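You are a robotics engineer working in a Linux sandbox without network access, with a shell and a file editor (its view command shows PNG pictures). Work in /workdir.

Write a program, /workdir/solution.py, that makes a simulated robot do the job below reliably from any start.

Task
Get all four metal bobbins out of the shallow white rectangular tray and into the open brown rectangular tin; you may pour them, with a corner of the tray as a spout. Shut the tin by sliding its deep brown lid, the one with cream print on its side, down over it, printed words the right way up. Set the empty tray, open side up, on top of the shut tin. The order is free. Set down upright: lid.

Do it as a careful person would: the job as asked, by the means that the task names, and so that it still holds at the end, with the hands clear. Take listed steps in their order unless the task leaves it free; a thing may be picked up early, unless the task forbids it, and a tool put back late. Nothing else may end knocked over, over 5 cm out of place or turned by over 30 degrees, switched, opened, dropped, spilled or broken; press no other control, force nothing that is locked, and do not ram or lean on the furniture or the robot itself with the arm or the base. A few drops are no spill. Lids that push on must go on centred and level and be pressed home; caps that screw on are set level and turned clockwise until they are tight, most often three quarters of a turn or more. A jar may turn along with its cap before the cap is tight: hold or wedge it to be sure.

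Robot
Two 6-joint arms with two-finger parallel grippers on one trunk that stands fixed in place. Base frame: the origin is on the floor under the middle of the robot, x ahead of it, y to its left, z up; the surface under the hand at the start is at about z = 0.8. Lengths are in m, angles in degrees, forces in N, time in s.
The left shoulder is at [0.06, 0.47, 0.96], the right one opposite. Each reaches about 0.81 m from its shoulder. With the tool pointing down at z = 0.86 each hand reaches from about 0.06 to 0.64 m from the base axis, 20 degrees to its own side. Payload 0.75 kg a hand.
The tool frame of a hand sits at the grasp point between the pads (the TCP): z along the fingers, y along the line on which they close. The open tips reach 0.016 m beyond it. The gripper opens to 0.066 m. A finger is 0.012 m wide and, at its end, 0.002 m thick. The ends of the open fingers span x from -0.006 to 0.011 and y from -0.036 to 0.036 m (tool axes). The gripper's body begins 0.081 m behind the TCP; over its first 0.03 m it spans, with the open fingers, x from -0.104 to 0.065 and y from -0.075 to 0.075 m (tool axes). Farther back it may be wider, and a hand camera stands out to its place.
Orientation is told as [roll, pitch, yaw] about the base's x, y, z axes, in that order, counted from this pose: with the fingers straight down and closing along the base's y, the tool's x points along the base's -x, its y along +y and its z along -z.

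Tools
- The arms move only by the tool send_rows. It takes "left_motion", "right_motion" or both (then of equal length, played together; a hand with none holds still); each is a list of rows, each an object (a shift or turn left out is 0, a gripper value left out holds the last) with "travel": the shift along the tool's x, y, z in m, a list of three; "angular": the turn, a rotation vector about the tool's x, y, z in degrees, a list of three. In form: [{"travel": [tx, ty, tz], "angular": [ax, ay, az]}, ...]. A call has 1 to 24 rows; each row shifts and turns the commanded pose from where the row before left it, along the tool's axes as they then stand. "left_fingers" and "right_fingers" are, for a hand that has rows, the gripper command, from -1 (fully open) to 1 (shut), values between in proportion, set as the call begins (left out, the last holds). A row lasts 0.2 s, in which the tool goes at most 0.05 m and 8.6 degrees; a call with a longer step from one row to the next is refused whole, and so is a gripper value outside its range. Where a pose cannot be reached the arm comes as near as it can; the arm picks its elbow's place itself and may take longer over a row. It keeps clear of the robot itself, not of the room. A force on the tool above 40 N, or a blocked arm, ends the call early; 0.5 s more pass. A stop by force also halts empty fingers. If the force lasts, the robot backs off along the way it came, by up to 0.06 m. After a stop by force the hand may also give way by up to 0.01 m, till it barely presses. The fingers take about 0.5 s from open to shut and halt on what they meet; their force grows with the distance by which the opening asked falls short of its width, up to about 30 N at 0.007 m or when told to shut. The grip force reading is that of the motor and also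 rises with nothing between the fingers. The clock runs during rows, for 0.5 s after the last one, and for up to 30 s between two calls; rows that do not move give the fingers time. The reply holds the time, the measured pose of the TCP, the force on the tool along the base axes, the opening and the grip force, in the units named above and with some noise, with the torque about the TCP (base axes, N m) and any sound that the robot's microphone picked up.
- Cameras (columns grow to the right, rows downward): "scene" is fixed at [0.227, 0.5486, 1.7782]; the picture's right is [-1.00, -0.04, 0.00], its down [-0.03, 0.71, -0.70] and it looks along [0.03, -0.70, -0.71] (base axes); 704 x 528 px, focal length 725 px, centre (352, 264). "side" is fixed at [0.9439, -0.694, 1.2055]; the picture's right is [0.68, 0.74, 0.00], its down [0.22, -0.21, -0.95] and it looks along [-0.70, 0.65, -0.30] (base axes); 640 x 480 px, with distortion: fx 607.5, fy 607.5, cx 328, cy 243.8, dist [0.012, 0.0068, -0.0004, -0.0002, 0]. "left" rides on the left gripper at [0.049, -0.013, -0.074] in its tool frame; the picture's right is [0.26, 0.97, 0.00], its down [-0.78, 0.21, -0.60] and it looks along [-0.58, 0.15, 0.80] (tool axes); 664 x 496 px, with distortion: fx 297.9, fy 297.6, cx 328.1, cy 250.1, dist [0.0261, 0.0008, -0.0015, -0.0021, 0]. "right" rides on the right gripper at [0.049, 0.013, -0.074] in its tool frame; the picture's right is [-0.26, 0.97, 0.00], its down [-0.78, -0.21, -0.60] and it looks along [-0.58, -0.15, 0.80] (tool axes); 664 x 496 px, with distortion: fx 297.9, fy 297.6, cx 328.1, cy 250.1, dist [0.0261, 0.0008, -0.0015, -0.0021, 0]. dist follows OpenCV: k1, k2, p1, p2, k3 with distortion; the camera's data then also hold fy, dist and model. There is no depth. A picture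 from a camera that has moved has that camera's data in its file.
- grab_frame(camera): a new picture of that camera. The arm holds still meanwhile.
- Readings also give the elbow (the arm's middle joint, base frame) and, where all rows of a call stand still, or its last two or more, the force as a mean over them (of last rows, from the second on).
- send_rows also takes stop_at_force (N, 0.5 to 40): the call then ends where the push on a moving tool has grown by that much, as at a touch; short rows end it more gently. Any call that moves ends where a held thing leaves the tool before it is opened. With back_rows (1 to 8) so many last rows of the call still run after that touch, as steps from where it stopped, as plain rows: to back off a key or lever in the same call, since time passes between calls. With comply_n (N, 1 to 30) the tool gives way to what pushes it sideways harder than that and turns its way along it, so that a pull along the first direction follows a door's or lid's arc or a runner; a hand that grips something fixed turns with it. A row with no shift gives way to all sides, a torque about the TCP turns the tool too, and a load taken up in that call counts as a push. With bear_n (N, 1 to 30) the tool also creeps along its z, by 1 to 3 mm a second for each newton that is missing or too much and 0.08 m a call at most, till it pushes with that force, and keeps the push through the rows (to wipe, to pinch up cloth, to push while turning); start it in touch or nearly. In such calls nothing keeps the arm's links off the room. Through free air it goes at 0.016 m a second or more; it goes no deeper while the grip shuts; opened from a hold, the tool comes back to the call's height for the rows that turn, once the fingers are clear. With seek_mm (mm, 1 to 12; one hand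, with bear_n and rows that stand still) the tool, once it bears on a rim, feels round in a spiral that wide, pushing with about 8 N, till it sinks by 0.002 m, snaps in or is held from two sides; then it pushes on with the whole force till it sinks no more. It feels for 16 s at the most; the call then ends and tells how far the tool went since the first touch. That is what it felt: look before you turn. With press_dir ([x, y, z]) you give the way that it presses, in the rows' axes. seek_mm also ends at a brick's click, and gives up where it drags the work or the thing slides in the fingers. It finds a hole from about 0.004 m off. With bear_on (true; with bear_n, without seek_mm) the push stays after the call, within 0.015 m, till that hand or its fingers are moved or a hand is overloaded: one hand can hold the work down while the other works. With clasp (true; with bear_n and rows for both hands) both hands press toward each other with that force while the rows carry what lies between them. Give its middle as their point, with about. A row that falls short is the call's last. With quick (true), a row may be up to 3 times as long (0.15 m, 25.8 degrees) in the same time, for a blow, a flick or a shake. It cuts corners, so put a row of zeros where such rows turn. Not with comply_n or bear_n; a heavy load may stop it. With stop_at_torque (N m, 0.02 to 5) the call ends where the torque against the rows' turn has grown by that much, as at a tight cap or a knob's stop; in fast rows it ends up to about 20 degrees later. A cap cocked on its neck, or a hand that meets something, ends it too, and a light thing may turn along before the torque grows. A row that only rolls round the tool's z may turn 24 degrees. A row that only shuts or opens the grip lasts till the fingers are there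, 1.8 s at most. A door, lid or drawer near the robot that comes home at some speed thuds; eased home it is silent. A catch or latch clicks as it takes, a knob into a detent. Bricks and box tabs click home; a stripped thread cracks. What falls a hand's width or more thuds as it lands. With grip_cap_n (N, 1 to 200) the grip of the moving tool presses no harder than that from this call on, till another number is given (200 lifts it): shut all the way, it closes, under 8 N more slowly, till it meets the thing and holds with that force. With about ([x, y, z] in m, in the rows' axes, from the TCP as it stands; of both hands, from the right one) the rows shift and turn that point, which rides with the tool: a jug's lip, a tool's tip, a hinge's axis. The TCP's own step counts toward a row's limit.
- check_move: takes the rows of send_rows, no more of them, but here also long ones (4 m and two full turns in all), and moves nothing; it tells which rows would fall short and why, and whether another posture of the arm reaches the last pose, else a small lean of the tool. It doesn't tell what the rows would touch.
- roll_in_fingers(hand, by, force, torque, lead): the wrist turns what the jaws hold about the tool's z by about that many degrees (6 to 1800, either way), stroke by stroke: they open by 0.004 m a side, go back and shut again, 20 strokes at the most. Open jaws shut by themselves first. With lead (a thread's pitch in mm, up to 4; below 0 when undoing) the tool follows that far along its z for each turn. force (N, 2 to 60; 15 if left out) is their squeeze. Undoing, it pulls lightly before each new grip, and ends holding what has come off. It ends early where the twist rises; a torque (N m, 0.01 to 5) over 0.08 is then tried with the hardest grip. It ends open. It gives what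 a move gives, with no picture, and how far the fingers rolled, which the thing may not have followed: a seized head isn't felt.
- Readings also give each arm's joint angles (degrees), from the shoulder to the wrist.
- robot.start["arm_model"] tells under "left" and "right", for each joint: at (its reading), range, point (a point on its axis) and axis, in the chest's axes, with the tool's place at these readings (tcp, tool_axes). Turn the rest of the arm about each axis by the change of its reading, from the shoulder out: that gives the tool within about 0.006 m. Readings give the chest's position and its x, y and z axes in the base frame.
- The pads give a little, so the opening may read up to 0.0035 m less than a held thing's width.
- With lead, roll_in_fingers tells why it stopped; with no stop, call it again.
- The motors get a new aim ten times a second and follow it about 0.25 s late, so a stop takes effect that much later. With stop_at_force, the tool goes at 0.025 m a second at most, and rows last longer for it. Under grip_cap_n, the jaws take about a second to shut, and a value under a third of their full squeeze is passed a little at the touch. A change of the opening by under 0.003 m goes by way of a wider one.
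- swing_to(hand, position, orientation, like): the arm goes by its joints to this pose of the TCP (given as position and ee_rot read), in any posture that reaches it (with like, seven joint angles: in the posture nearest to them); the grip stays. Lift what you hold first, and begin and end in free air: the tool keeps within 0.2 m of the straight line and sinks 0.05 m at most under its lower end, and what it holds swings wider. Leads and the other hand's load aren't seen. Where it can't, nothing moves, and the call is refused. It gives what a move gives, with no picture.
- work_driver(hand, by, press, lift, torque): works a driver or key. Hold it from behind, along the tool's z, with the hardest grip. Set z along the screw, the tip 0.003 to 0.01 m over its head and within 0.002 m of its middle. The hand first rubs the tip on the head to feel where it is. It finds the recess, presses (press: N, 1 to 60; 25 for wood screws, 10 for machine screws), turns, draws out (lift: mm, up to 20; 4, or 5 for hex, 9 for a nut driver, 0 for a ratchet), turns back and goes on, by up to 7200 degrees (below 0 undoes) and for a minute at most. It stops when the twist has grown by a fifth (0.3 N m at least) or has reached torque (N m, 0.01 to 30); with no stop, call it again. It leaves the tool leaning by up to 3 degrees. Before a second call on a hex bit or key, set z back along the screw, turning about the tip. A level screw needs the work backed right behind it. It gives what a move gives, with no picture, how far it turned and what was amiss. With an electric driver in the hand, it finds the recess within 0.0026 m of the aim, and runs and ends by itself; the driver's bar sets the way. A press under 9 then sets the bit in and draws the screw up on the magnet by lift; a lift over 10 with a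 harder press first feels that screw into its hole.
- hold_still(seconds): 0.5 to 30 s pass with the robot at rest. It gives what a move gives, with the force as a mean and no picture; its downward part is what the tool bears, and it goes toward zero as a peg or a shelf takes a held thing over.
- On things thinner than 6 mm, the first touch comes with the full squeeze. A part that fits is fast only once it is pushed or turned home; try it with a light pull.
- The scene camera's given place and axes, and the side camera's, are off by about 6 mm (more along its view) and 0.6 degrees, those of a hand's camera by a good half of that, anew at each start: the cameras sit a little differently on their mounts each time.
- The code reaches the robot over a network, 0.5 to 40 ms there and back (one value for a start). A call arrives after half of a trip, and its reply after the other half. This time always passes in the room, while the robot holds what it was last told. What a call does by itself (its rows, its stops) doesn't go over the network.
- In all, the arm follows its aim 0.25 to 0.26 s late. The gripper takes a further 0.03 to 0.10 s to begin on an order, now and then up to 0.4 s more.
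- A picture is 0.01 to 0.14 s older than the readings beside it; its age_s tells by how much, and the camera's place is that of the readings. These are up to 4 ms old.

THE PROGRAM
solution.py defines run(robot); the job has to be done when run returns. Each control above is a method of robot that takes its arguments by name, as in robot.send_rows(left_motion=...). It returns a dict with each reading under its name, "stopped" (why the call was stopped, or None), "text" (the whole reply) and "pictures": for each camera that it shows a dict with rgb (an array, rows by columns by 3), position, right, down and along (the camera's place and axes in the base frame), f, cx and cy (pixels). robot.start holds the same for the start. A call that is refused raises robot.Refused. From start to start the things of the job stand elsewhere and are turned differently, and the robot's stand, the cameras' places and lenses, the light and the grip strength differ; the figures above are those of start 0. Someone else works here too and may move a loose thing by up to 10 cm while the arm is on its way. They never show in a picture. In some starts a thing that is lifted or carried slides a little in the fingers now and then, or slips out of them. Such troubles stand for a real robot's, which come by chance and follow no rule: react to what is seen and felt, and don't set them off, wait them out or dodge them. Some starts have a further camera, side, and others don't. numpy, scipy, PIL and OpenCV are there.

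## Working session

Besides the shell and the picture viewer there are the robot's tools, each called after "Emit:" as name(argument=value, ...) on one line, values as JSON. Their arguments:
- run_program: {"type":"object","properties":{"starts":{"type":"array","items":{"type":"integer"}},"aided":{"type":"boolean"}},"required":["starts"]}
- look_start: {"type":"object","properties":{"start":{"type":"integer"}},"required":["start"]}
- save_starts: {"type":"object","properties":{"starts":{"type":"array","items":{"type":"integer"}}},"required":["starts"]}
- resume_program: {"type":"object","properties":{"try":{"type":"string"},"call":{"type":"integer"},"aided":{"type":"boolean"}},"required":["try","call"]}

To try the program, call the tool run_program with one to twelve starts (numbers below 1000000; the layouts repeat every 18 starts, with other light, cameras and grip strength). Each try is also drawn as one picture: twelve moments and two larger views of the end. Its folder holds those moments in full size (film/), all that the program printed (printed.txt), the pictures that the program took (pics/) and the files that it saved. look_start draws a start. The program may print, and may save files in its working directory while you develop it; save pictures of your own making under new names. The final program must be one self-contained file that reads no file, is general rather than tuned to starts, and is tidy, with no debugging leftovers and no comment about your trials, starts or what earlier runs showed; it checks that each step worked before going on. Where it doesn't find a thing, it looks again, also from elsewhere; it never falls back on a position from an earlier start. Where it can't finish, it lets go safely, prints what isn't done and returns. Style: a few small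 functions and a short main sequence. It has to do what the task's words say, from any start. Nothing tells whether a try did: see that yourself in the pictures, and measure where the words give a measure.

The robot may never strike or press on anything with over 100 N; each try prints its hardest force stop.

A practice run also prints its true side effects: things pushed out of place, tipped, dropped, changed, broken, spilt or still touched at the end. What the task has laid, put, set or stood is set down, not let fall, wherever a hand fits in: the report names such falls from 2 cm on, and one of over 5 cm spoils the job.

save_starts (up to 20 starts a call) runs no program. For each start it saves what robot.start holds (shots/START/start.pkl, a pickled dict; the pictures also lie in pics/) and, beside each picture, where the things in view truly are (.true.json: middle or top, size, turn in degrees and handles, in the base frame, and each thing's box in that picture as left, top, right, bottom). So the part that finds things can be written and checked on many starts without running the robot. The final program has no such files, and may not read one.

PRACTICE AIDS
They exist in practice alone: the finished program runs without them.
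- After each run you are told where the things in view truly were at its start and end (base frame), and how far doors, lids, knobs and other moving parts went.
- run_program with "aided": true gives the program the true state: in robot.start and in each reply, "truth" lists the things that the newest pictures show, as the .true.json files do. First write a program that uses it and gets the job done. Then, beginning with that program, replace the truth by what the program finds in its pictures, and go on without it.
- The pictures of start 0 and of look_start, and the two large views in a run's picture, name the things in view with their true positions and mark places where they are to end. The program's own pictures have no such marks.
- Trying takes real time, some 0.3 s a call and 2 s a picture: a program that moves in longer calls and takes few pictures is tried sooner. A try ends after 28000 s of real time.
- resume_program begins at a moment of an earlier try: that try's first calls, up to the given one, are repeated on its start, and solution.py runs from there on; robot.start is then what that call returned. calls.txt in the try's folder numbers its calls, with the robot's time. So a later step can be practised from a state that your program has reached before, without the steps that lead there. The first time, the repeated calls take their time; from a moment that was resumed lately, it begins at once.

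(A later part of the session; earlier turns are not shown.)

```bash
cd /workdir && cat src/c_vision.py src/d_world.py
```

```text
# ---------------------------------------------------------------- pictures

# Weights on log(r, g, b) that make a thing stand out from the table.
BROWN = np.float32([2, -2.6, .2])
WHITE = np.float32([-1, 0, 1.3])
DARK = np.float32([-.35, -.35, -.1])
SIDES = np.array([[1., 0, 0], [0, 1, 0], [-1, 0, 0], [0, -1, 0]])
WALL, FLOOR = .003, .004
MIRROR = .36  # a glossy wall seen flatter than this cosine mirrors the table


class Box:
    """A thing with a rounded rectangular outline; its frame is in the middle of its foot.

    Each of its lines is (inset, height, low, high): it shows while the cosine between its
    side's normal and the line of sight lies between low and high.
    """

    def __init__(self, name, size, radius, tint, lines, hollow=False):
        self.name, self.size, self.radius = name, np.array(size), radius
        self.tint, self.lines, self.hollow = tint, lines, hollow
        self.corners = np.vstack([ring(size[0], size[1], radius, z) for z in (0, size[2])])
        self.sides = [(normal, normal * self.size / 2, np.cross(UP, normal),
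                       abs(np.cross(UP, normal) @ self.size) / 2 - radius - .001) for normal in SIDES]

    def gap(self, points):
        """Distance of points from the outline as seen from above, below zero inside."""
        beyond = np.abs(points[..., :2]) - self.size[:2] / 2 + self.radius
        return np.linalg.norm(np.maximum(beyond, 0), axis=-1) + np.minimum(beyond.max(-1), 0) - self.radius

    def clearance(self, points):
        """Least distance of points from the walls."""
        gaps = abs(self.gap(points) + WALL / 2) - WALL / 2 if self.hollow else self.gap(points)
        return np.maximum(gaps, points[:, 2] - self.size[2]).min()

    def faint(self, points):
        """Which points of the outline lie on the inner rim, which does not always show."""
        return self.gap(points) < -WALL / 2

    def contour(self, eye):
        """Points and directions of the outline that shows from this place."""
        points, ways = [], []
        for (normal, middle, way, half), (inset, z, low, high) in itertools.product(self.sides, self.lines):
            row = middle - inset * normal + z * UP + np.linspace(-half, half, int(half / .002) + 3)[:, None] * way
            facing = unit(eye - row) @ normal
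            points.append(row[(facing > low) & (facing < high)])
            ways.append(np.tile(way, (len(points[-1]), 1)))
        for signs in itertools.product((1, -1), repeat=2) if self.size[2] > .03 else ():
            axis = np.r_[signs * (self.size[:2] / 2 - self.radius), 0]
            sight = unit(eye - axis - self.size / 2 * UP)
            facing = signs * sight[:2]
            if facing.prod() < 0 and facing.max() > MIRROR:
                normal = unit(np.cross(UP, sight))
                sign = np.sign(normal[:2] @ signs)
                heights = np.linspace(.004, self.size[2] - .006, 16)[:, None]
                points.append(axis + sign * self.radius * normal + heights * UP)
                ways.append(np.tile(sign * UP, (16, 1)))
        return np.vstack(points), np.vstack(ways)


TIN = Box('tin', (.118, .05, .075), .005, BROWN, [(0, .0745, -1, .03), (WALL, .0745, .03, 1), (0, 0, MIRROR, 1)], True)
LID = Box('lid', (.126, .058, .074), .005, BROWN, [(0, .073, -1, .12), (0, 0, MIRROR, 1)])
TRAY = Box('tray', (.11, .075, .012), .007, WHITE, [(0, .0115, -1, 1)], True)
BOBBIN = Box('bobbin', (.021, .021, .011), .0105, WHITE, [])


class Fingers:
    """The fingers at an opening, in the tool frame, as their own camera sees them."""
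    tint = DARK
    OUTLINE = np.array([[15.6, 17.6, -20], [8.3, 1.7, 16.4], [6, .1, 15.2], [-1.2, 0, 15.1], [-21.3, 5.6, -40]]) / 1000
    BLADE = np.array([[9.5, 3, 17.5], [7, -1, 16.5], [-2, -1, 16.5], [-2, 3, 16.5], [16.5, 19, -20],
                      [19, 1, -20], [-32, 7, -66], [-30, 30, -50], [17, 30, -40], [20, 5, -60]]) / 1000
    ROOT = np.array([[x, y, z] for x, z in ((18, -26), (24, -34), (28, -43), (30, -55), (0, -50))
                     for y in (3, 46)]) / 1000

    def __init__(self, width):
        self.parts, points, ways = [], [], []
        for sign in (-1, 1):
            outline, *parts = [(part + [0, width / 2, 0]) * [1, sign, 1]
                               for part in (self.OUTLINE, self.BLADE, self.ROOT)]
            self.parts += parts
            for first, count in ((0, 14), (2, 6), (3, 14)):
                way = outline[first + 1] - outline[first]
                points.append(outline[first] + way * np.linspace(.12, .88, count)[:, None])
                ways.append(np.tile(sign * unit(way), (count, 1)))
        self.edges = np.vstack(points), np.vstack(ways)

    def faint(self, points):
        return np.zeros(len(points), bool)

    def contour(self, eye):
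        return self.edges


def sample(image, pixels, outside=0):
    rows = pixels.reshape(len(pixels), -1, 2).astype(np.float32)
    values = cv2.remap(image, rows, None, cv2.INTER_LINEAR, borderValue=outside)
    return values.reshape(pixels.shape[:-1] + image.shape[2:])


class View:
    """A picture with the lens distortion taken out."""

    def __init__(self, camera, picture, arm=None):
        self.camera, self.arm = camera, arm
        self.angles = arm.q if arm else None
        self.given = pose(picture['position'])
        self.given[:3, :3] = Rot.from_matrix(np.c_[picture['right'], picture['down'], picture['along']]).as_matrix()
        self.focal = np.array([picture['f'], picture.get('fy', picture['f'])])
        self.centre = np.array([picture['cx'], picture['cy']]) - .5
        rgb = np.asarray(picture['rgb'])
        lens = np.c_[np.r_[np.diag(self.focal), [[0, 0]]], np.r_[self.centre, 1]]
        maps = cv2.initUndistortRectifyMap(lens, np.array(picture.get('dist', [0.] * 5)), None, lens,
                                           rgb.shape[1::-1], cv2.CV_32FC1)
        self.rgb = np.float32(cv2.remap(rgb, *maps, cv2.INTER_CUBIC, borderMode=cv2.BORDER_REPLICATE))
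        self.blind = cv2.remap(np.zeros(rgb.shape[:2], np.uint8), *maps, cv2.INTER_NEAREST, borderValue=1)

    def coarse(self, factor):
        """The same view with larger pixels, for what is very near."""
        view = copy.copy(self)
        view.rgb, blind = (cv2.resize(np.float32(image), None, fx=1 / factor, fy=1 / factor, interpolation=cv2.INTER_AREA)
                           for image in (self.rgb, self.blind))
        view.blind = np.uint8(blind > .5)
        view.focal, view.centre = self.focal / factor, (self.centre + .5) / factor - .5
        return view

    def pixels(self, M, points):
        """Where the points of a frame M (given in the camera's frame) show."""
        points = apply(M, points)
        return points[..., :2] / np.maximum(points[..., 2:], .004) * self.focal + self.centre

    def cover(self, M, points, margin=0):
        hull = cv2.convexHull(self.pixels(M, points).astype(np.int32))
        cv2.fillConvexPoly(self.blind, hull, 1)
        cv2.polylines(self.blind, [hull], True, 1, 2 * margin + 1)

    def slopes(self, tint, blur):
        """Gradient of the tint, scaled to the height of a step."""
        level = cv2.GaussianBlur(np.log(self.rgb + 12) @ tint, (0, 0), blur)
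        slopes = np.dstack([cv2.Sobel(level, -1, 1, 0), cv2.Sobel(level, -1, 0, 1)]) * (blur * 2.5 / 8)
        return slopes * (1 - self.blind[..., None])

    def outline(self, M, shape):
        """Points of the shape's outline, their pixels and the outward normals there."""
        points, ways = shape.contour(inv(M)[:3, 3])
        pixels = self.pixels(M, points)
        along = unit(self.pixels(M, points + ways * 1e-4) - pixels)
        return points, pixels, np.c_[-along[:, 1], along[:, 0]]

    def edges(self, pixels, normals, reach, tint):
        """For each pixel: how far along its normal the best edge is, its weight, and whether it is in sight."""
        steps = np.arange(-reach - 2, reach + 2.01, .5)
        across = np.c_[-normals[:, 1], normals[:, 0]][:, None, None] * np.array([-1.5, 0, 1.5])[:, None]
        strips = pixels[:, None, None] + steps[:, None, None] * normals[:, None, None] + across
        rgb, blind = sample(self.rgb, strips).mean(2), sample(self.blind, strips, 1).max(2) > 0
        level = np.log(rgb + 12) @ tint
        jump = np.linalg.norm(rgb[:, 5:-3] - rgb[:, 3:-5], axis=2)
        contrast = jump / (np.linalg.norm(rgb[:, 4:-4], axis=2) + 40)
        merit = np.sqrt(np.clip((level[:, :-8] - level[:, 8:]) / .4, 0, 1) * np.clip(contrast / .12, 0, 1.5))
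        merit *= ~(blind[:, :-8] | blind[:, 4:-4] | blind[:, 8:])
        merit[:, 1:-1] *= (jump[:, 1:-1] >= jump[:, :-2]) & (jump[:, 1:-1] > jump[:, 2:])
        merit[:, [0, -1]] = 0
        steps, rows = steps[4:-4], np.arange(len(pixels))
        best = np.maximum(np.argmax(merit * np.sqrt(jump) * np.exp(-.5 * (steps / reach) ** 2), 1), 1)
        before, peak, after = (jump[rows, best + k] for k in (-1, 0, 1))
        offsets = steps[best] + .25 * np.clip((before - after) / np.minimum(before - 2 * peak + after, -1e-6), -1, 1)
        weights = np.minimum(merit[rows, best], 1)
        return offsets, weights * (weights > .3), ~blind[:, blind.shape[1] // 2]

    def fit(self, shape, M, spread, reach, step=np.zeros(6)):
        """Fits the shape's outline to the edges, near the pose M with this covariance."""
        prior = np.linalg.inv(spread)
        for reach in np.geomspace(reach, 2.5, 4).tolist() + [2.5]:
            T = M @ nudge(step)
            points, pixels, normals = self.outline(T, shape)
            offsets, weights, in_sight = self.edges(pixels, normals, reach, shape.tint)
            seen = apply(T, points)
            pull = normals * self.focal
            pull = np.c_[pull, -np.sum(pull * seen[:, :2], 1) / seen[:, 2]] / seen[:, 2:] @ T[:3, :3]
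            J = np.c_[pull, np.radians(np.cross(points, pull))]
            change, scale = np.zeros(6), max(reach / 4, .6)
            for slack in (3, 3, 1, 1, 1, 1):
                misses = offsets - J @ change
                trust = weights / (1 + (misses / scale / slack) ** 2) ** 2 / (2 * scale) ** 2
                information = J.T @ (trust[:, None] * J) + prior
                change = np.linalg.solve(information, J.T @ (trust * offsets) - prior @ step)
            step = step + change
        hits = (weights > 0) & (abs(misses) < .9)
        due = hits | ~shape.faint(points)
        return SimpleNamespace(step=step, spread=np.linalg.inv(information), strain=step @ prior @ step,
                               points=points[hits], share=hits.sum() / max(np.sum(due & in_sight), .55 * due.sum()))

    def scan(self, eye, box, level, xs, ys, yaws):
        """How well the box, standing at this level, matches the picture on a grid of places and yaws."""
        feet = grid(xs, ys, level).reshape(-1, 3)
        distance = np.linalg.norm(feet.mean(0) + box.size * UP - eye[:3, 3])
        slopes = self.slopes(box.tint, max(1.3, .7 * (xs[1] - xs[0]) * self.focal[0] / distance))
        scores = np.zeros((len(feet), len(yaws)))
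        for k, yaw in enumerate(yaws):
            turn = spin(yaw)
            for normal, middle, way, half in box.sides:
                middles = feet + apply(turn, middle)
                facing = unit(eye[:3, 3] - middles - box.size / 2 * UP) @ apply(turn, normal)
                middles[:, 2] += box.size[2] * ((facing < MIRROR) | (box is TRAY))
                first, last = (self.pixels(inv(eye), middles + apply(turn, way) * end) for end in (-half, half))
                along = unit(last - first)
                row = first[:, None] + (last - first)[:, None] * np.linspace(0, 1, 6)[:, None]
                found = sample(slopes, np.clip(row, -9, 9999))
                scores[:, k] += np.clip(found[..., 0] * along[:, 1:] - found[..., 1] * along[:, :1], -.1, .3).mean(1)
        return scores.reshape(len(xs), len(ys), len(yaws))

    def search(self, eye, box, level, low, high, count):
        """The likeliest places (x, y, yaw) of the box between two corners of the table."""
        xs, ys = (np.arange(a, b, .007) for a, b in zip(low, high))
        yaws = np.arange(0, 180, 10)
        scores, places = self.scan(eye, box, level, xs, ys, yaws), []
        fine = np.linspace(-1, 1, 9)
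        for _ in range(count):
            i, j, k = np.unravel_index(scores.argmax(), scores.shape)
            scores[max(i - 2, 0):i + 3, max(j - 2, 0):j + 3] = -1
            axes = xs[i] + .008 * fine, ys[j] + .008 * fine, yaws[k] + 9 * fine
            best = np.unravel_index(self.scan(eye, box, level, *axes).argmax(), (9, 9, 9))
            places.append(np.array([axis[n] for axis, n in zip(axes, best)]))
        return places

    def bobbins(self, eye, middle, radius):
        """Feet of the bobbins that stand around this place, known by their rim and their hole."""
        steps = np.arange(-radius, radius, .0005)
        feet = middle + grid(steps, steps, 0)
        pixels = self.pixels(inv(eye), feet + BOBBIN.size * UP)
        level = cv2.GaussianBlur(np.log(sample(self.rgb, pixels).mean(2) + 12), (0, 0), 1)
        slopes = np.dstack(np.gradient(level)) * (sample(self.blind, pixels, 1) == 0)[..., None]
        rim = hole = 0
        for angle in np.linspace(0, 2 * np.pi, 32, endpoint=False):
            way = np.array([np.cos(angle), np.sin(angle)])
            across, along = slopes @ way, abs(slopes @ [-way[1], way[0]])
            rim += np.roll(np.tanh((abs(across) - along) / .02), np.rint(-21 * way).astype(int), (0, 1)) / 32
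            hole += np.roll(np.tanh((across - along) / .03), np.rint(-6.2 * way).astype(int), (0, 1)) / 32
        scores = cv2.GaussianBlur(np.sqrt(np.maximum(rim, 0) * np.maximum(hole, 0)), (0, 0), 1)
        peaks = (scores > .35) & (scores == cv2.dilate(scores, np.ones((41, 41))))
        return list(feet[peaks][np.argsort(-scores[peaks])])


# ---------------------------------------------------------------- what is known

def spreads(mm, degrees):
    return np.r_[np.ones(3) * mm / 1000, np.ones(3) * degrees]


class World:
    """Kalman filter over the places of the things and the errors of the arms and cameras."""

    def __init__(self):
        doubts = {'play': [.06, .12, .15, .2, .2, .2], 'scene': spreads([6, 6, 12], .7), 'side': spreads([6, 6, 12], .7)}
        for hand in ('left', 'right'):
            doubts[hand + ' joints'] = [.6, .8, 1, 2, 1.5, 2, 1, 1]
            doubts[hand] = spreads([4, 4, 6], .35)
        for box in (TIN, LID, TRAY):
            doubts[box.name] = [.03, .03, 15]
        ends = np.cumsum([len(doubt) for doubt in doubts.values()])
        self.slots = {name: np.arange(end - len(doubts[name]), end) for name, end in zip(doubts, ends)}
        self.doubts = np.concatenate(list(doubts.values()))
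        self.x, self.P = np.zeros(ends[-1]), np.diag(self.doubts ** 2)
        self.levels = {}  # foot heights of the things that have been found

    def forget(self, name, value):
        slots = self.slots[name]
        self.x[slots], self.P[slots], self.P[:, slots] = value, 0, 0
        self.P[slots, slots] = self.doubts[slots] ** 2

    def put(self, box, place, level=TABLE):
        self.forget(box.name, place)
        self.levels[box] = level

    def pose(self, box, x=None):
        place = (self.x if x is None else x)[self.slots[box.name]]
        return pose((*place[:2], self.levels[box]), (0, 0, place[2]))

    def joint_errors(self, arm, q, x=None):
        """True less read joint angles: fixed offsets, and sag under the arm's weight."""
        errors = (self.x if x is None else x)[self.slots[arm.hand + ' joints']]
        points = arm.chain.links(q)[1]
        levers = np.linalg.norm((points[4] - points[1:3])[:, :2], axis=1) / .3
        return errors[:6] + np.r_[0, errors[6:] * (levers - [1.5, 1]), 0, 0, 0]

    def mount(self, view, x=None):
        """Pose of a hand's camera in its tool frame."""
        error = (self.x if x is None else x)[self.slots[view.camera]]
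        return inv(view.arm.chain.forward(view.angles)) @ view.given @ nudge(error)

    def eye(self, view, x=None):
        """True pose of the camera that took this view."""
        x = self.x if x is None else x
        if not view.arm:
            return view.given @ nudge(x[self.slots[view.camera]])
        q = view.angles + self.joint_errors(view.arm, view.angles, x) + x[self.slots['play']]
        return view.arm.chain.forward(q) @ self.mount(view, x)

    def measure(self, view, shape, model, names, reach, step=np.zeros(6), floor=spreads([.25, .25, .4], [.5, .5, .15])):
        """Fits a shape whose pose in the camera is model(x); the result can be given to absorb."""
        M, H = model(self.x), np.zeros((6, len(self.x)))
        for slot in np.concatenate([self.slots[name] for name in names]):
            x = self.x.copy()
            x[slot] += self.doubts[slot] / 100
            H[:, slot] = twist(inv(M) @ model(x)) * 100 / self.doubts[slot]
        expected = H @ self.P @ H.T + np.diag(floor ** 2)
        fit = view.fit(shape, M, expected, reach, step)
        fit.gain, fit.expected = self.P @ H.T @ np.linalg.inv(expected), expected
        return fit

    def absorb(self, fit):
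        self.x = self.x + fit.gain @ fit.step
        self.P = self.P - fit.gain @ (fit.expected - fit.spread) @ fit.gain.T

    def measure_box(self, view, box, place=None):
        names = [box.name, view.camera] + (['play', view.camera + ' joints'] if view.arm else [])
        step = np.zeros(6)
        if place is not None:
            step = twist(inv(self.pose(box)) @ pose((*place[:2], self.levels[box]), (0, 0, place[2])))
            step[5] = wrap(step[5], 180)
        reach = max(5, .005 * view.focal[0] / (self.eye(view)[2, 3] - self.levels[box] - box.size[2]))
        return self.measure(view, box, lambda x: inv(self.eye(view, x)) @ self.pose(box, x), names, reach, step)

    def calibrate(self, view, fingers):
        """Finds how a hand's camera sits from the fingers in its picture, if they show clearly."""
        steps = np.arange(-15, 16) * .0006
        shifts = np.stack(np.meshgrid(steps, steps, steps[::2] * 1.7), -1).reshape(-1, 1, 3)
        M = inv(self.mount(view))
        points, _, normals = view.outline(M, fingers)
        slopes = sample(view.slopes(DARK, 2.5), view.pixels(M, points + shifts))
        shift = shifts[np.clip(-np.sum(slopes * normals, 2), 0, .4).mean(1).argmax(), 0]
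        fit = self.measure(view, fingers, lambda x: inv(self.mount(view, x)), [view.camera], 4,
                           np.r_[shift, 0, 0, 0], spreads(.15, .2))
        if fit.share > .82:
            self.absorb(fit)
        return fit.share > .82

    def place(self, box):
        return self.x[self.slots[box.name]].copy()

    def suppose(self, view, box, place, level):
        """The fit that the box would have at a new place."""
        trial = copy.copy(self)
        trial.x, trial.P, trial.levels = self.x.copy(), self.P.copy(), dict(self.levels)
        trial.put(box, place, level)
        return trial.measure_box(view, box)

    def guesses(self, view, box, level, low, high, count):
        """Free places in the view that look like the box, with their fits, the best first."""
        taken = [self.place(other) for other in self.levels if other is not box and abs(self.levels[other] - level) < .01]
        found = [(place, self.suppose(view, box, place, level))
                 for place in view.search(self.eye(view), box, level, low, high, count)
                 if all(apart(place, other) > .04 for other in taken)]
        return sorted(found, key=lambda guess: -merit(guess[1]))

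    def discover(self, view, box, level, near, radius):
        """Where the view surely shows the box near a place, or None."""
        for place, fit in self.guesses(view, box, level, near[:2] - radius, near[:2] + radius, 2):
            rivals = [self.suppose(view, twin, place, level) for twin in (TIN, LID) if twin.tint is box.tint]
            sure = telling(fit) and all(merit(rival) <= merit(fit) for rival in rivals if telling(rival))
            if sure or sound(fit) and self.levels.get(box) == level and apart(place, self.place(box)) < .04:
                place[2] = self.place(box)[2] + wrap(place[2] - self.place(box)[2], 180)
                return place
        return None

    def spot(self, view, box, near=None, radius=.13, level=None):
        """Looks for the box in a view, where it was and then around; tells whether it was seen."""
        level = level or self.levels.get(box, TABLE)
        known = self.levels.get(box) == level
        fit = self.measure_box(view, box) if known else None
        if not (known and sound(fit)):
            place = self.discover(view, box, level, self.place(box) if near is None else near, radius) if radius else None
            if place is None:
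                return False
            fit = self.measure_box(view, box, place) if known and apart(place, self.place(box)) < .04 else None
            if fit is None or not sound(fit):
                self.put(box, place, level)
                fit = self.measure_box(view, box)
        self.absorb(fit)
        return True


def merit(fit):
    return fit.share - fit.strain / 50


def sound(fit):
    return fit.share > .8 and fit.strain < 14


def telling(fit):
    """Whether a sound fit shows both long sides, which tells the tin from its lid."""
    across = fit.points[abs(fit.points[:, 0]) < .05, 1]
    return sound(fit) and min(np.sum(across > 0), np.sum(across < 0)) > 5
```

```bash
cd /workdir && cat src/e_cell.py
```

```text
# ---------------------------------------------------------------- looking and planning

AREA = np.array([[.15, -.62], [.66, .42]])  # the part of the table where things are sought
CRUISE = TABLE + .1                         # no part of a hand or its load travels lower
OPENINGS = {TIN: OPEN, LID: OPEN, TRAY: .022, BOBBIN: .033}


def hand_points(opening):
    """Points on the fingers and on the face of the gripper's body, in the tool frame."""
    depths = np.arange(0, 86, 4)
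    outer = np.interp(depths, [0, 36, 56, 97], [2, 18, 26, 42])
    fingers = [[2.5 + x * min(3.75 + .36 * depth, 25), sign * (opening * 500 + y * thick), 16 - depth]
               for depth, thick in zip(depths, outer) for x in (-1, 0, 1) for y in (0, 1) for sign in (-1, 1)]
    body = grid(np.linspace(-104, 65, 9), np.linspace(-75, 75, 8), -81).reshape(-1, 3)
    return np.vstack([fingers, body]) / 1000


def choose(options, what):
    """The cheapest option whose poses its arm reaches."""
    for option in sorted(options, key=lambda option: option.cost):
        if all(option.arm.solve(T, 6) is not None for T in option.poses):
            return option
    raise OutOfReach(f'no arm reaches {what}')


def twisting(arm, T):
    """Cost of turning the wrist away from its middle and of stretching the arm."""
    wrist = apply(T, [0, 0, -.2]) - arm.shoulder
    turn = wrap(heading(T @ FLIP) - np.degrees(np.arctan2(wrist[1], wrist[0])))
    return (turn / 120) ** 2 + max(np.linalg.norm(wrist) - .54, 0) * 25


def crowding(clearance):
    """Cost of passing things at this distance."""
    return max(.004 - clearance, 0) * 2000 + max(.012 - clearance, 0) * 50


def in_sight(arm, distance):
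    """A place this far ahead of the tool that its camera sees past the fingers and their load."""
    if arm.load is TRAY:
        return .012, -.07 * np.sign(arm.held[1, 3]), distance
    if arm.load in (TIN, LID):
        return .012, -.125 * arm.side, distance
    return .032 - .2 * distance, 0, distance


class Cell:
    """The robot with what it knows."""

    def __init__(self, robot):
        self.robot, self.world = robot, World()
        self.arms = [Arm(robot, self.world, hand) for hand in ('right', 'left')]
        self.overview = [View(camera, picture) for camera, picture in robot.start['pictures'].items()
                         if camera in ('scene', 'side')]
        self.out = list(self.arms)  # the arms that are not parked
        self.surveyed = set()
        self.loose = 4              # bobbins that have not been put into the tin

    def holder(self, thing):
        return next((arm for arm in self.arms if arm.load is thing), None)

    def lowest(self, arm, T):
        points = hand_points(OPEN)
        if arm.load:
            points = np.vstack([points, apply(arm.held, arm.load.corners)])
        return apply(T, points)[:, 2].min()

    def rise(self, arm, way=UP):
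        missing = CRUISE - self.lowest(arm, arm.pose())
        if missing > 0:
            arm.withdraw(way, (missing + .005) / way[2])

    def unload(self, arm):
        """Notes that the load is no longer held, and where it was last; it has yet to be seen there."""
        T = arm.pose() @ arm.held
        if arm.load is not BOBBIN:
            self.world.forget(arm.load.name, (*T[:2, 3], heading(T)))
        arm.load = None

    def let_go(self, arm):
        arm.grip(OPENINGS[arm.load])
        self.unload(arm)
        self.rise(arm, -arm.pose()[:3, 2])

    def park(self, arm):
        if arm in self.out:
            self.rise(arm)
            arm.travel(pinching((.33, .42 * arm.side, 1.09), 0))
            self.out.remove(arm)

    def use(self, arm):
        for other in self.arms:
            if other is not arm:
                self.park(other)
        self.out = [arm] if arm else []
        return arm

    def photo(self, camera, arm=None):
        return View(camera, self.robot.grab_frame(camera=camera)['pictures'][camera], arm)

    def look_over(self):
        """Takes new pictures with the fixed cameras, with the empty hands out of the way."""
        self.use(next((arm for arm in self.arms if arm.load), None))
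        self.overview = [self.photo(view.camera) for view in self.overview]

    def look(self, arm):
        """A view from the arm's camera, with the fingers and their load blanked out."""
        view = self.photo(arm.hand, arm)
        fingers = Fingers(arm.width)
        self.world.forget('play', 0)
        if not arm.calibrated and arm.opening == OPEN:
            arm.calibrated = self.world.calibrate(view, fingers)
        M = inv(self.world.mount(view))
        for part in fingers.parts:
            view.cover(M, part)
        if arm.load:
            if arm.load is not BOBBIN:
                self.follow_load(view, M)
            view.cover(M @ arm.held, arm.load.corners, 4)
        return view

    def follow_load(self, view, M):
        """Measures how the load has slid or turned between the fingertips."""
        arm = view.arm
        pinch = inv(arm.held) @ pose(PINCH - .005 * UP)
        slips = np.diag([.005, .0005, .006, 3 if arm.load is TRAY else .3, 6, .5]) / 100
        ways = np.array([twist(pinch @ nudge(slip) @ inv(pinch)) for slip in slips]) * 100
        view = view.coarse(2)
        fit = max((view.fit(arm.load, M @ arm.held, ways.T @ ways, 14, sunk * ways[2] + turned * ways[4])
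                   for sunk in (0, .8, 1.6) for turned in (0, -1.2, 1.2)), key=merit)
        if fit.share > .55:
            arm.held = arm.held @ nudge(fit.step)

    def top(self, box):
        return apply(self.world.pose(box), box.size * UP)

    def overlook(self, arms, target, height, turn=0, like=None):
        """Brings a camera over a target, with the tool turned like a given pose if it can, and gives its view."""
        options = []
        for arm, lean, yaw in itertools.product(arms, (0, 10, 20, 30, 40), range(-180, 180, 20)):
            outward = arm.outward(target)
            T = pinching(target, np.degrees(np.arctan2(outward[1], outward[0])) + turn) if like is None else like
            T = pose(turn=np.cross(outward, UP) * lean) @ spin(yaw) @ T
            T = shifted(T, target - apply(T, in_sight(arm, height)))
            cost = lean / 10 + abs(yaw) / 30 + np.linalg.norm(target - arm.shoulder) + 4 * (arm not in self.out)
            options.append(SimpleNamespace(cost=cost, arm=arm, poses=[shifted(T, UP * max(CRUISE - self.lowest(arm, T), 0))]))
        plan = choose(options, 'a place to look from')
        arm = self.use(plan.arm)
        arm.travel(plan.poses[0], None if arm.load else OPEN)
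        return self.look(arm)

    def hints(self, box, level):
        """Places where the box may be: the last known, what the fixed cameras suggest, then all over."""
        if self.world.place(box).any():
            yield self.world.place(box)
            self.look_over()
        guesses = [guess for view in self.overview for guess in self.world.guesses(view, box, level, *AREA, 5)[:2]]
        for place, fit in sorted(guesses, key=lambda guess: -guess[1].share):
            yield place
        for y in (-.2, 0, .2, -.4):
            yield np.array([.38, y, 0])

    def seek(self, box, place, level, radius=.13):
        """Looks for the box around a place with a hand's camera; gives the view that shows it, or None."""
        target = np.r_[place[:2], level + box.size[2]]
        for height, turn in ((.15, 0), (.2, 70), (.17, -30)):
            view = self.overlook(self.arms, target, height, like=pinching(target, wrap(place[2] + turn, 180)))
            if view.arm.calibrated and self.world.spot(view, box, place, radius, level):
                return view
        return None

    def locate(self, box):
        """Finds the box; gives the view that shows it."""
        level = self.world.levels.get(box, TABLE)
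        for place in self.hints(box, level):
            with contextlib.suppress(OutOfReach):
                if view := self.seek(box, place, level):
                    return view
        raise Trouble(f'the {box.name} is not to be found')

    def know(self, *boxes):
        for box in boxes:
            if box not in self.world.levels and not self.holder(box):
                self.locate(box)

    def survey(self, arm, *boxes):
        """Looks at each box from several sides, once, which also shows the errors of that arm."""
        for box in boxes:
            if (arm, box) not in self.surveyed:
                for height, turn in ((.2, -80), (.14, 80)):
                    self.watch(self.overlook([arm], self.top(box), height, turn), box)
                self.surveyed.add((arm, box))

    def watch(self, view, box):
        """Brings all known things up to date with a view; tells whether it shows the box."""
        return box in [other for other in sorted(self.world.levels, key=lambda other: other is not box)
                       if self.world.spot(view, other, radius=.13 if other is box else 0)]

    def confirm(self, arm, box, like, height=.125):
        """Takes a last look at the box before the hand goes there; it must be where it was."""
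        before = self.world.pose(box)
        if not self.watch(self.overlook([arm], self.top(box), height, like=like), box):
            self.locate(box)
            self.watch(self.overlook([arm], self.top(box), height + .02, like=like), box)
        change = twist(inv(before) @ self.world.pose(box))
        if np.linalg.norm(change[:3]) > .015 or abs(change[5]) > 8:
            raise Trouble(f'the {box.name} has been moved')

    def clearance(self, points, but=None):
        """Least distance of points from the things on the table."""
        return min([1] + [box.clearance(apply(inv(self.world.pose(box)), points))
                          for box in self.world.levels if box is not but])
```

```bash
cd /workdir && cat src/f_steps.py
```

```text
# ---------------------------------------------------------------- the job

# Where each box is pinched, and the yaw of the tool there, in its own frame.
PINCHES = {TIN: [((0, 0, .05), 0)], LID: [((0, 0, .048), 0)],
           TRAY: [((0, .036, .003), 0), ((0, -.036, .003), 0), ((.0535, 0, .003), 90), ((-.0535, 0, .003), 90)]}
WIDTHS = {TIN: (.044, .054), LID: (.053, .062), TRAY: (EMPTY, .006), BOBBIN: (.007, .025)}  # as read when held
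LEANS = range(-40, 41, 10)  # about the line on which the fingers close
MIDDLE = (.3, 0)
SEAT = TABLE + .004  # height of the lid's foot on the shut tin
# The tilted lid's low corner is hooked over a corner of the tin. It nudges the tin along its length
# while that tilt is taken out, then across. Each row holds how far it has gone along and across
# and how deep it is (mm), and its tilt across and along (degrees).
HOOK = [(-12, -14, -18, 22, 9), (-11, -12, -4, 22, 9), (-9, -10, 7, 22, 9), (-6, -8, 12, 22, 9),
        (-1, -7, 13, 22, 9), (2.5, -7, 13, 22, 8), (4, -7, 13, 22, 5.5), (5.5, -7, 13, 22, 3),
        (5, -6, 12, 22, 0), (4.5, -2, 10.5, 21, 0), (4.5, 2, 9.5, 18, 0), (4.5, 4, 9.5, 14, 0),
        (4.5, 5.5, 9.5, 10, 0), (4.5, 7, 10, 6.5, 0), (4.5, 7.5, 13, 3.5, 0), (4.5, 7, 19, 0, 0),
        (4, 6.5, 29, 0, 0), (4, 6.5, 41, 0, 0), (4, 6.5, 53, 0, 0), (4, 6.5, 63, 0, 0), (4, 6.5, 70, 0, 0), (4, 6.5, 75, 0, 0)]


def hooking():
    """The lid's paths onto the tin, in the tin's frame."""
    for sx, sy, flip in itertools.product((1, -1), (1, -1), (0, 180)):
        signs = np.array([sx, sy, -1])
        corner = TIN.size * signs * [-.5, -.5, -1]
        middle = pose((LID.size / 2 - WALL) * [sx, sy, 0]) @ spin(flip)
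        yield [pose(corner + signs * row[:3] / 1000, (0, -sx * row[4], 0)) @ pose(turn=(sy * row[3], 0, 0)) @ middle
               for row in HOOK]


def lowering(T):
    """The path straight down to a pose."""
    return [shifted(T, UP * gap) for gap in (.035, .022, .012, .005, 0)]


def placings(arm, held, frame, paths):
    """Options to lead a held box along one of the paths, which are given in this frame."""
    for path in paths:
        tools = [frame @ step @ inv(held) for step in path]
        yield SimpleNamespace(cost=twisting(arm, tools[1]) + twisting(arm, tools[-1]), arm=arm, path=path,
                              poses=[shifted(tools[0], UP * .02), tools[-1]] + tools[::4])


def takings(cell, box, base, paths):
    """Options to pick the box up such that it can be led along one of the paths, given in the base's frame."""
    points = hand_points(OPENINGS[box])
    for (place, yaw), flip, lean in itertools.product(PINCHES[box], (0, 180), LEANS):
        grip = pinching(place, yaw + flip, apply(spin(yaw), (0, lean, 0)))
        T = cell.world.pose(box) @ grip
        cost = abs(lean) / 10 + yaw / 180 + crowding(cell.clearance(apply(T, points), box))
        for arm in cell.arms:
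            for then in placings(arm, inv(grip), cell.world.pose(base), paths):
                yield SimpleNamespace(cost=cost + twisting(arm, T) + then.cost, arm=arm, grip=grip,
                                      poses=[T, T @ pose(-.1 * UP), shifted(T, .1 * UP)] + then.poses)


def seize(cell, arm, thing, source, grip):
    """Brings the fingers down around a thing, shuts them and lifts it."""
    goal = source @ grip
    arm.approach(goal, -goal[:3, 2], CRUISE + .01 - goal[2, 3] if thing in (TRAY, BOBBIN) else .06, OPENINGS[thing])
    arm.settle(goal)
    arm.grip(0)
    low, high = WIDTHS[thing]
    if not low < arm.width < high:
        raise Trouble(f'the fingers missed the {thing.name}')
    arm.load, arm.held, arm.source = thing, inv(grip), source
    cell.world.levels.pop(thing, None)
    cell.rise(arm)


def take(cell, box, base, paths):
    """Picks the box up, unless it is held, for one of the paths; gives the arm that holds it."""
    cell.know(base, box)
    if not cell.holder(box):
        cell.survey(choose(takings(cell, box, base, paths), f'the {box.name}').arm, base, box)
        plan = choose(takings(cell, box, base, paths), f'the {box.name}')
        cell.confirm(plan.arm, box, plan.poses[0])
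        seize(cell, plan.arm, box, cell.world.pose(box), plan.grip)
    return cell.holder(box)


def set_down(cell, arm, path):
    """Leads the load along a path and lets it go where it rests at the end."""
    arm.travel(shifted(path[0], UP * max(.02, CRUISE - path[0][2, 3])) @ inv(arm.held))
    cell.look(arm)
    try:
        arm.glide([step @ inv(arm.held) for step in path])
    except Trouble:
        if (arm.pose() @ arm.held)[2, 3] > path[-1][2, 3] + .018:
            raise
    cell.let_go(arm)


def bring(cell, box, base, paths):
    """Takes the box and leads it along one of the paths onto the base."""
    world, arm = cell.world, take(cell, box, base, paths)
    plan = choose(placings(arm, arm.held, world.pose(base), paths), f'the {base.name}')
    cell.confirm(arm, base, plan.poses[1])
    world.forget(base.name, world.place(base))
    set_down(cell, arm, world.pose(base) @ np.array(plan.path))


def fetch(cell, box):
    """Moves a box to a free place that both arms reach."""
    cell.know(box)
    world = cell.world
    places = [place for place in grid(np.arange(.3, .42, .03), np.arange(-.15, .16, .03), TABLE).reshape(-1, 3)
              if cell.clearance(place + ring(.13, .13, .065, 0), box) > .03]
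    place = min(places, key=lambda place: apart(place, MIDDLE) + .3 * apart(place, world.place(TIN)))
    paths = [lowering(pose(place, (0, 0, yaw))) for yaw in range(0, 360, 30)]
    arm = take(cell, box, box, inv(world.pose(box)) @ np.array(paths))
    set_down(cell, arm, choose(placings(arm, arm.held, np.eye(4), paths), 'a free place').path)


def put_back(cell, arm):
    set_down(cell, cell.use(arm), lowering(arm.source))


def bobbin_grips(cell, arm, foot, others):
    """Options to pinch a bobbin."""
    points = hand_points(OPENINGS[BOBBIN])
    for yaw, lean in itertools.product(cell.world.place(TRAY)[2] + np.arange(0, 360, 15), LEANS):
        T = pinching(foot + UP * (.001 + abs(lean) / 15000), yaw, apply(spin(yaw), (0, lean, 0)))
        near = apply(T, points)
        clearance = min([cell.clearance(near)] + [BOBBIN.clearance(near - other) for other in others if other is not foot])
        yield SimpleNamespace(cost=abs(lean) / 10 + twisting(arm, T) + crowding(clearance), arm=arm, foot=foot,
                              poses=[T, T @ pose(-.1 * UP), shifted(T, .1 * UP)])


def bobbin_drops(cell, arm):
    """Options to let a bobbin go deep in the tin."""
    tin = cell.world.pose(TIN)
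    points = np.vstack([hand_points(OPENINGS[BOBBIN]), ring(.021, .021, .0105, .016) + PINCH * [1, 1, 0]])
    along = (-.014, .014)[cell.loose % 2]
    for yaw, lean, across, depth in itertools.product((90, -90), range(0, 41, 10), range(-9, 10, 3), (42, 34, 26, 18)):
        place = apply(tin, (along, across / 1000, TIN.size[2] - depth / 1000))
        T = pinching(place, heading(tin) + yaw, np.cross(arm.outward(place), UP) * lean)
        cost = lean / 10 - depth / 10 + twisting(arm, T) + crowding(cell.clearance(apply(T, points)) + .0005)
        yield SimpleNamespace(cost=cost, arm=arm, poses=[T, T @ pose(-.08 * UP)])


def bobbins_in_tray(cell, view):
    tray = cell.world.pose(TRAY)
    feet = view.bobbins(cell.world.eye(view), apply(tray, FLOOR * UP), .075)
    return [foot for foot in feet if TRAY.gap(apply(inv(tray), foot)) < 0]


def bobbin_arm(cell, place):
    """The arm that gets from this place into the tin most easily."""
    options = []
    for arm in cell.arms:
        try:
            grip, drop = choose(bobbin_grips(cell, arm, place, []), ''), choose(bobbin_drops(cell, arm), '')
            options.append(SimpleNamespace(cost=grip.cost + drop.cost - (cell.out == [arm]), arm=arm, poses=[]))
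        except OutOfReach:
            continue
    return choose(options, 'both the bobbins and the tin').arm


def find_bobbins(cell):
    """Feet of bobbins that are not yet in the tin."""
    feet = bobbins_in_tray(cell, cell.locate(TRAY))
    for turn in (-70, 70) if cell.loose else ():
        if not feet:
            view = cell.overlook(cell.arms, cell.top(TRAY), .12, turn)
            feet = bobbins_in_tray(cell, view) if cell.watch(view, TRAY) else []
    return feet


def take_bobbin(cell, feet):
    """Picks up one of these bobbins."""
    arm = bobbin_arm(cell, np.mean(feet, 0))
    plan = choose([grip for foot in feet for grip in bobbin_grips(cell, arm, foot, feet)], 'a bobbin')
    cell.survey(arm, TIN, TRAY)
    view = cell.overlook([arm], plan.foot + BOBBIN.size * UP, .1, like=plan.poses[0])
    cell.watch(view, None)
    feet = view.bobbins(cell.world.eye(view), plan.foot, .022)
    if not feet:
        raise Trouble('the bobbin is no longer there')
    seize(cell, arm, BOBBIN, pose(feet[0]), shifted(plan.poses[0], -plan.foot))


def drop_bobbin(cell, arm):
    cell.confirm(arm, TIN, choose(bobbin_drops(cell, arm), 'the tin').poses[0], .075)
    goal = choose(bobbin_drops(cell, arm), 'the tin').poses[0]
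    arm.approach(goal, -goal[:3, 2], .07)
    cell.loose -= 1
    cell.let_go(arm)


def fill_tin(cell):
    cell.know(LID, TIN)
    for _ in range(8):
        if not cell.holder(BOBBIN):
            feet = find_bobbins(cell)
            if not feet:
                return
            take_bobbin(cell, feet)
        drop_bobbin(cell, cell.holder(BOBBIN))
    raise Trouble('there are still bobbins about')


def is_shut(cell):
    """Whether the lid stands home where the tin was, and the tin nowhere else."""
    world, place = cell.world, cell.world.place(LID)
    if cell.holder(LID) or apart(place, world.place(TIN)) > .04:
        return False
    world.levels.pop(TIN, None)
    if not cell.seek(LID, place, SEAT, .03):
        return False
    cell.look_over()
    hints = [hint for view in cell.overview for hint, fit in world.guesses(view, TIN, TABLE, place[:2] - .14, place[:2] + .14, 3)
             if sound(fit)]
    if any(cell.seek(TIN, hint, TABLE, .03) for hint in hints):
        del world.levels[LID]
    return LID in world.levels


def shut_tin(cell):
    if not is_shut(cell):
        bring(cell, LID, TIN, list(hooking()))
        if not is_shut(cell):
            raise Trouble('the tin is not shut')


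def is_stacked(cell):
    place = cell.world.place(TRAY)
    near = not cell.holder(TRAY) and apart(place, cell.world.place(LID)) < .04
    return near and cell.seek(TRAY, place, SEAT + LID.size[2], .03)


def stack_tray(cell):
    if not is_stacked(cell):
        bring(cell, TRAY, LID, [lowering(pose(LID.size * UP, (0, 0, flip))) for flip in (0, 180)])
        if not is_stacked(cell):
            raise Trouble('the tray is not on the tin')


def recover(cell):
    """Gets the hands clear after a mishap."""
    for arm in cell.out:
        if arm.load and arm.width < EMPTY:
            cell.unload(arm)
        if not arm.load and not arm.opening:
            arm.grip(min(arm.width + .012, OPEN))
        cell.rise(arm)


def persist(cell, step, movable):
    """Tries a step till it works; where the arms do not reach, the movable boxes are fetched nearer in turn."""
    trouble = None
    for _ in range(10):
        try:
            recover(cell)
            if isinstance(trouble, OutOfReach):
                if holders := [arm for arm in cell.arms if arm.load]:
                    put_back(cell, holders[0])
                elif movable:
                    fetch(cell, movable.pop(0))
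            step(cell)
            return True
        except (Trouble, cell.robot.Refused) as error:
            print(error)
            trouble = error
    return False


def finish(cell):
    """Sets down what is still held and parks the arms."""
    for _ in range(3):
        with contextlib.suppress(Trouble, cell.robot.Refused):
            recover(cell)
            for arm in cell.arms:
                if arm.load:
                    put_back(cell, arm)
            cell.use(None)
            return


def run(robot):
    cell = Cell(robot)
    steps = [(fill_tin, [TRAY, TIN]), (shut_tin, [LID, TIN]), (stack_tray, [TRAY])]
    while steps and persist(cell, *steps[0]):
        steps.pop(0)
    finish(cell)
    for step, _ in steps:
        print('not done:', step.__name__.replace('_', ' the '))
```

```bash
cd /workdir && sh dev/build.sh && cat dev/build.sh && cat dev/z_log.py 2>/dev/null || cat src/z_log.py
```

```text
1245 solution.py
#!/bin/sh
cd /workdir; if [ "$1" = final ]; then cat src/[a-y]_*.py > solution.py; else cat src/[a-y]_*.py dev/z_log.py > solution.py; fi; python3 -m py_compile solution.py && wc -l solution.py


# ---- development only
import pickle as _pickle, time as _time, traceback as _tb
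np.set_printoptions(precision=2, suppress=True, linewidth=200)
_LOG = []; _ST = {}
_N = {'tin': 'accessory tin', 'lid': 'accessory tin lid', 'tray': 'bobbin tray'}
class _Spy:
    def __init__(s, robot): s._r = robot; s.start = robot.start; s.Refused = robot.Refused; s.n = 0; s.last = robot.start; s.truth = {}; s.things = None
    def __getattr__(s, name):
        f = getattr(s._r, name)
        def g(**kw):
            s.n += 1; r = f(**kw)
            if 'time' in r: s.last = r
            for t in r.get('truth') or []:
                if 'size' in t: s.truth[t['name']] = t
            s.things = r.get('truth')
            if r.get('stopped') or 'out of reach' in r['text'] or 'sound' in r['text']: print('   !! stopped', s.n, r.get('stopped'), '::', r['text'].replace('\n', ' | '))
            return r
        return g
def _rel(arm):
    T = _ST['spy'].truth
    if not T or not arm.load or arm.load is BOBBIN: return ''
    a, b = T.get(_N[arm.load.name]), T.get(_N['tin' if arm.load is LID else 'lid'])
    if not a or not b: return ''
    d = apply(pose(turn=(0, 0, -b['yaw'])), np.array(a['centre']) - b['centre']) * 1000
    est = (apply(arm.pose() @ arm.held, arm.load.size * UP / 2) - a['centre']) * 1000
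    return f"rel {d.round(1)} dyaw {wrap(a['yaw'] - b['yaw'], 180)} tilt {a['tilt']} {b['tilt']} base {b['centre']} est-true {est.round(1)}"
_creep = Arm.creep
def _spy_creep(s, goal):
    _creep(s, goal)
    T = s.pose(); tip = s.held[:3, 3] if s.load else PINCH
    print(f"      g{_ST['spy'].n} z {goal[2, 3]:.3f} err", ((apply(T, tip) - apply(goal, tip)) * 1000).round(1), twist(T @ inv(goal))[3:].round(1), 'F', s.push, 'w', s.width, _rel(s))
Arm.creep = _spy_creep
_grip = Arm.grip
def _spy_grip(s, opening):
    n = _ST['spy'].n; _grip(s, opening)
    if _ST['spy'].n > n and opening != OPEN: print(f"   grip {_ST['spy'].n} {s.hand} {opening} -> {s.width} force {_ST['spy'].last[s.hand + '_finger_force']}")
Arm.grip = _spy_grip
_spot = World.spot
def _spy_spot(s, view, box, *a, **k):
    old = s.place(box); ok = _spot(s, view, box, *a, **k)
    if ok or k.get('radius', 1):
        t = _ST['spy'].truth.get(_N[box.name])
        e = '' if not t else f"true err {((s.place(box)[:2] - t['centre'][:2]) * 1000).round(1)} {wrap(s.place(box)[2] - t['yaw'], 180):.1f}"
        f = s.measure_box(view, box) if box in s.levels else None
        print(f"   spot {_ST['spy'].n} {view.camera} {box.name} {ok} share {f.share if f else 0:.2f} at {s.place(box)[0]:.3f} {s.place(box)[1]:.3f} {s.place(box)[2]:.1f} moved {np.hypot(*(s.place(box) - old)[:2]) * 1000:.1f}", e)
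    return ok
World.spot = _spy_spot
_bobbins = View.bobbins
def _spy_bobbins(s, eye, middle, radius):
    feet = _bobbins(s, eye, middle, radius); _LOG[-1].setdefault('bobbins', []).append((eye, middle, radius, feet))
    true = [np.array(t['centre']) for t in _ST['spy'].things or [] if t['name'].endswith(' bobbin')]
    print(f"   bobbins {_ST['spy'].n}", *[(f[:2] * 1000).round() if not true else min(((f - t)[:2] * 1000 for t in true), key=np.linalg.norm).round(1) for f in feet])
    return feet
View.bobbins = _spy_bobbins
_follow = Cell.follow_load
def _spy_follow(s, view, M):
    old = view.arm.held; _follow(s, view, M)
    print(f"   load {_ST['spy'].n} {view.arm.load.name} change", twist(inv(old) @ view.arm.held) * [1e3, 1e3, 1e3, 1, 1, 1], _rel(view.arm))
Cell.follow_load = _spy_follow
_view = View.__init__
def _spy_view(s, camera, picture, arm=None):
    _view(s, camera, picture, arm); w = _ST['cell'].world
    _LOG.append(dict(n=_ST['spy'].n, camera=camera, picture={k: v for k, v in picture.items() if k != 'rgb'}, jpg=cv2.imencode('.png', picture['rgb'])[1], q=arm and arm.q, width=arm and arm.width,
                     load=arm and arm.load and (arm.load.name, arm.held), x=w.x.copy(), P=w.P.copy(), levels={b.name: l for b, l in w.levels.items()}, things=_ST['spy'].things))
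View.__init__ = _spy_view
_cell = Cell.__init__
def _spy_cell(s, robot): _ST['cell'] = s; _cell(s, robot)
Cell.__init__ = _spy_cell
_run = run
def run(robot):
    _ST['spy'] = _Spy(robot); t = _time.time()
    try: _run(_ST['spy'])
    except Exception: print(_tb.format_exc())
    _pickle.dump(({k: v for k, v in robot.start.items() if k != 'pictures'}, _LOG), open('log.pkl', 'wb'))
    w = _ST['cell'].world
    for h in ('right', 'left'): print(h, w.x[w.slots[h + ' joints']], w.x[w.slots[h]] * [1e3, 1e3, 1e3, 1, 1, 1])
    print('real', round(_time.time() - t), 'cpu', round(_time.process_time()), 'calls', _ST['spy'].n)
```

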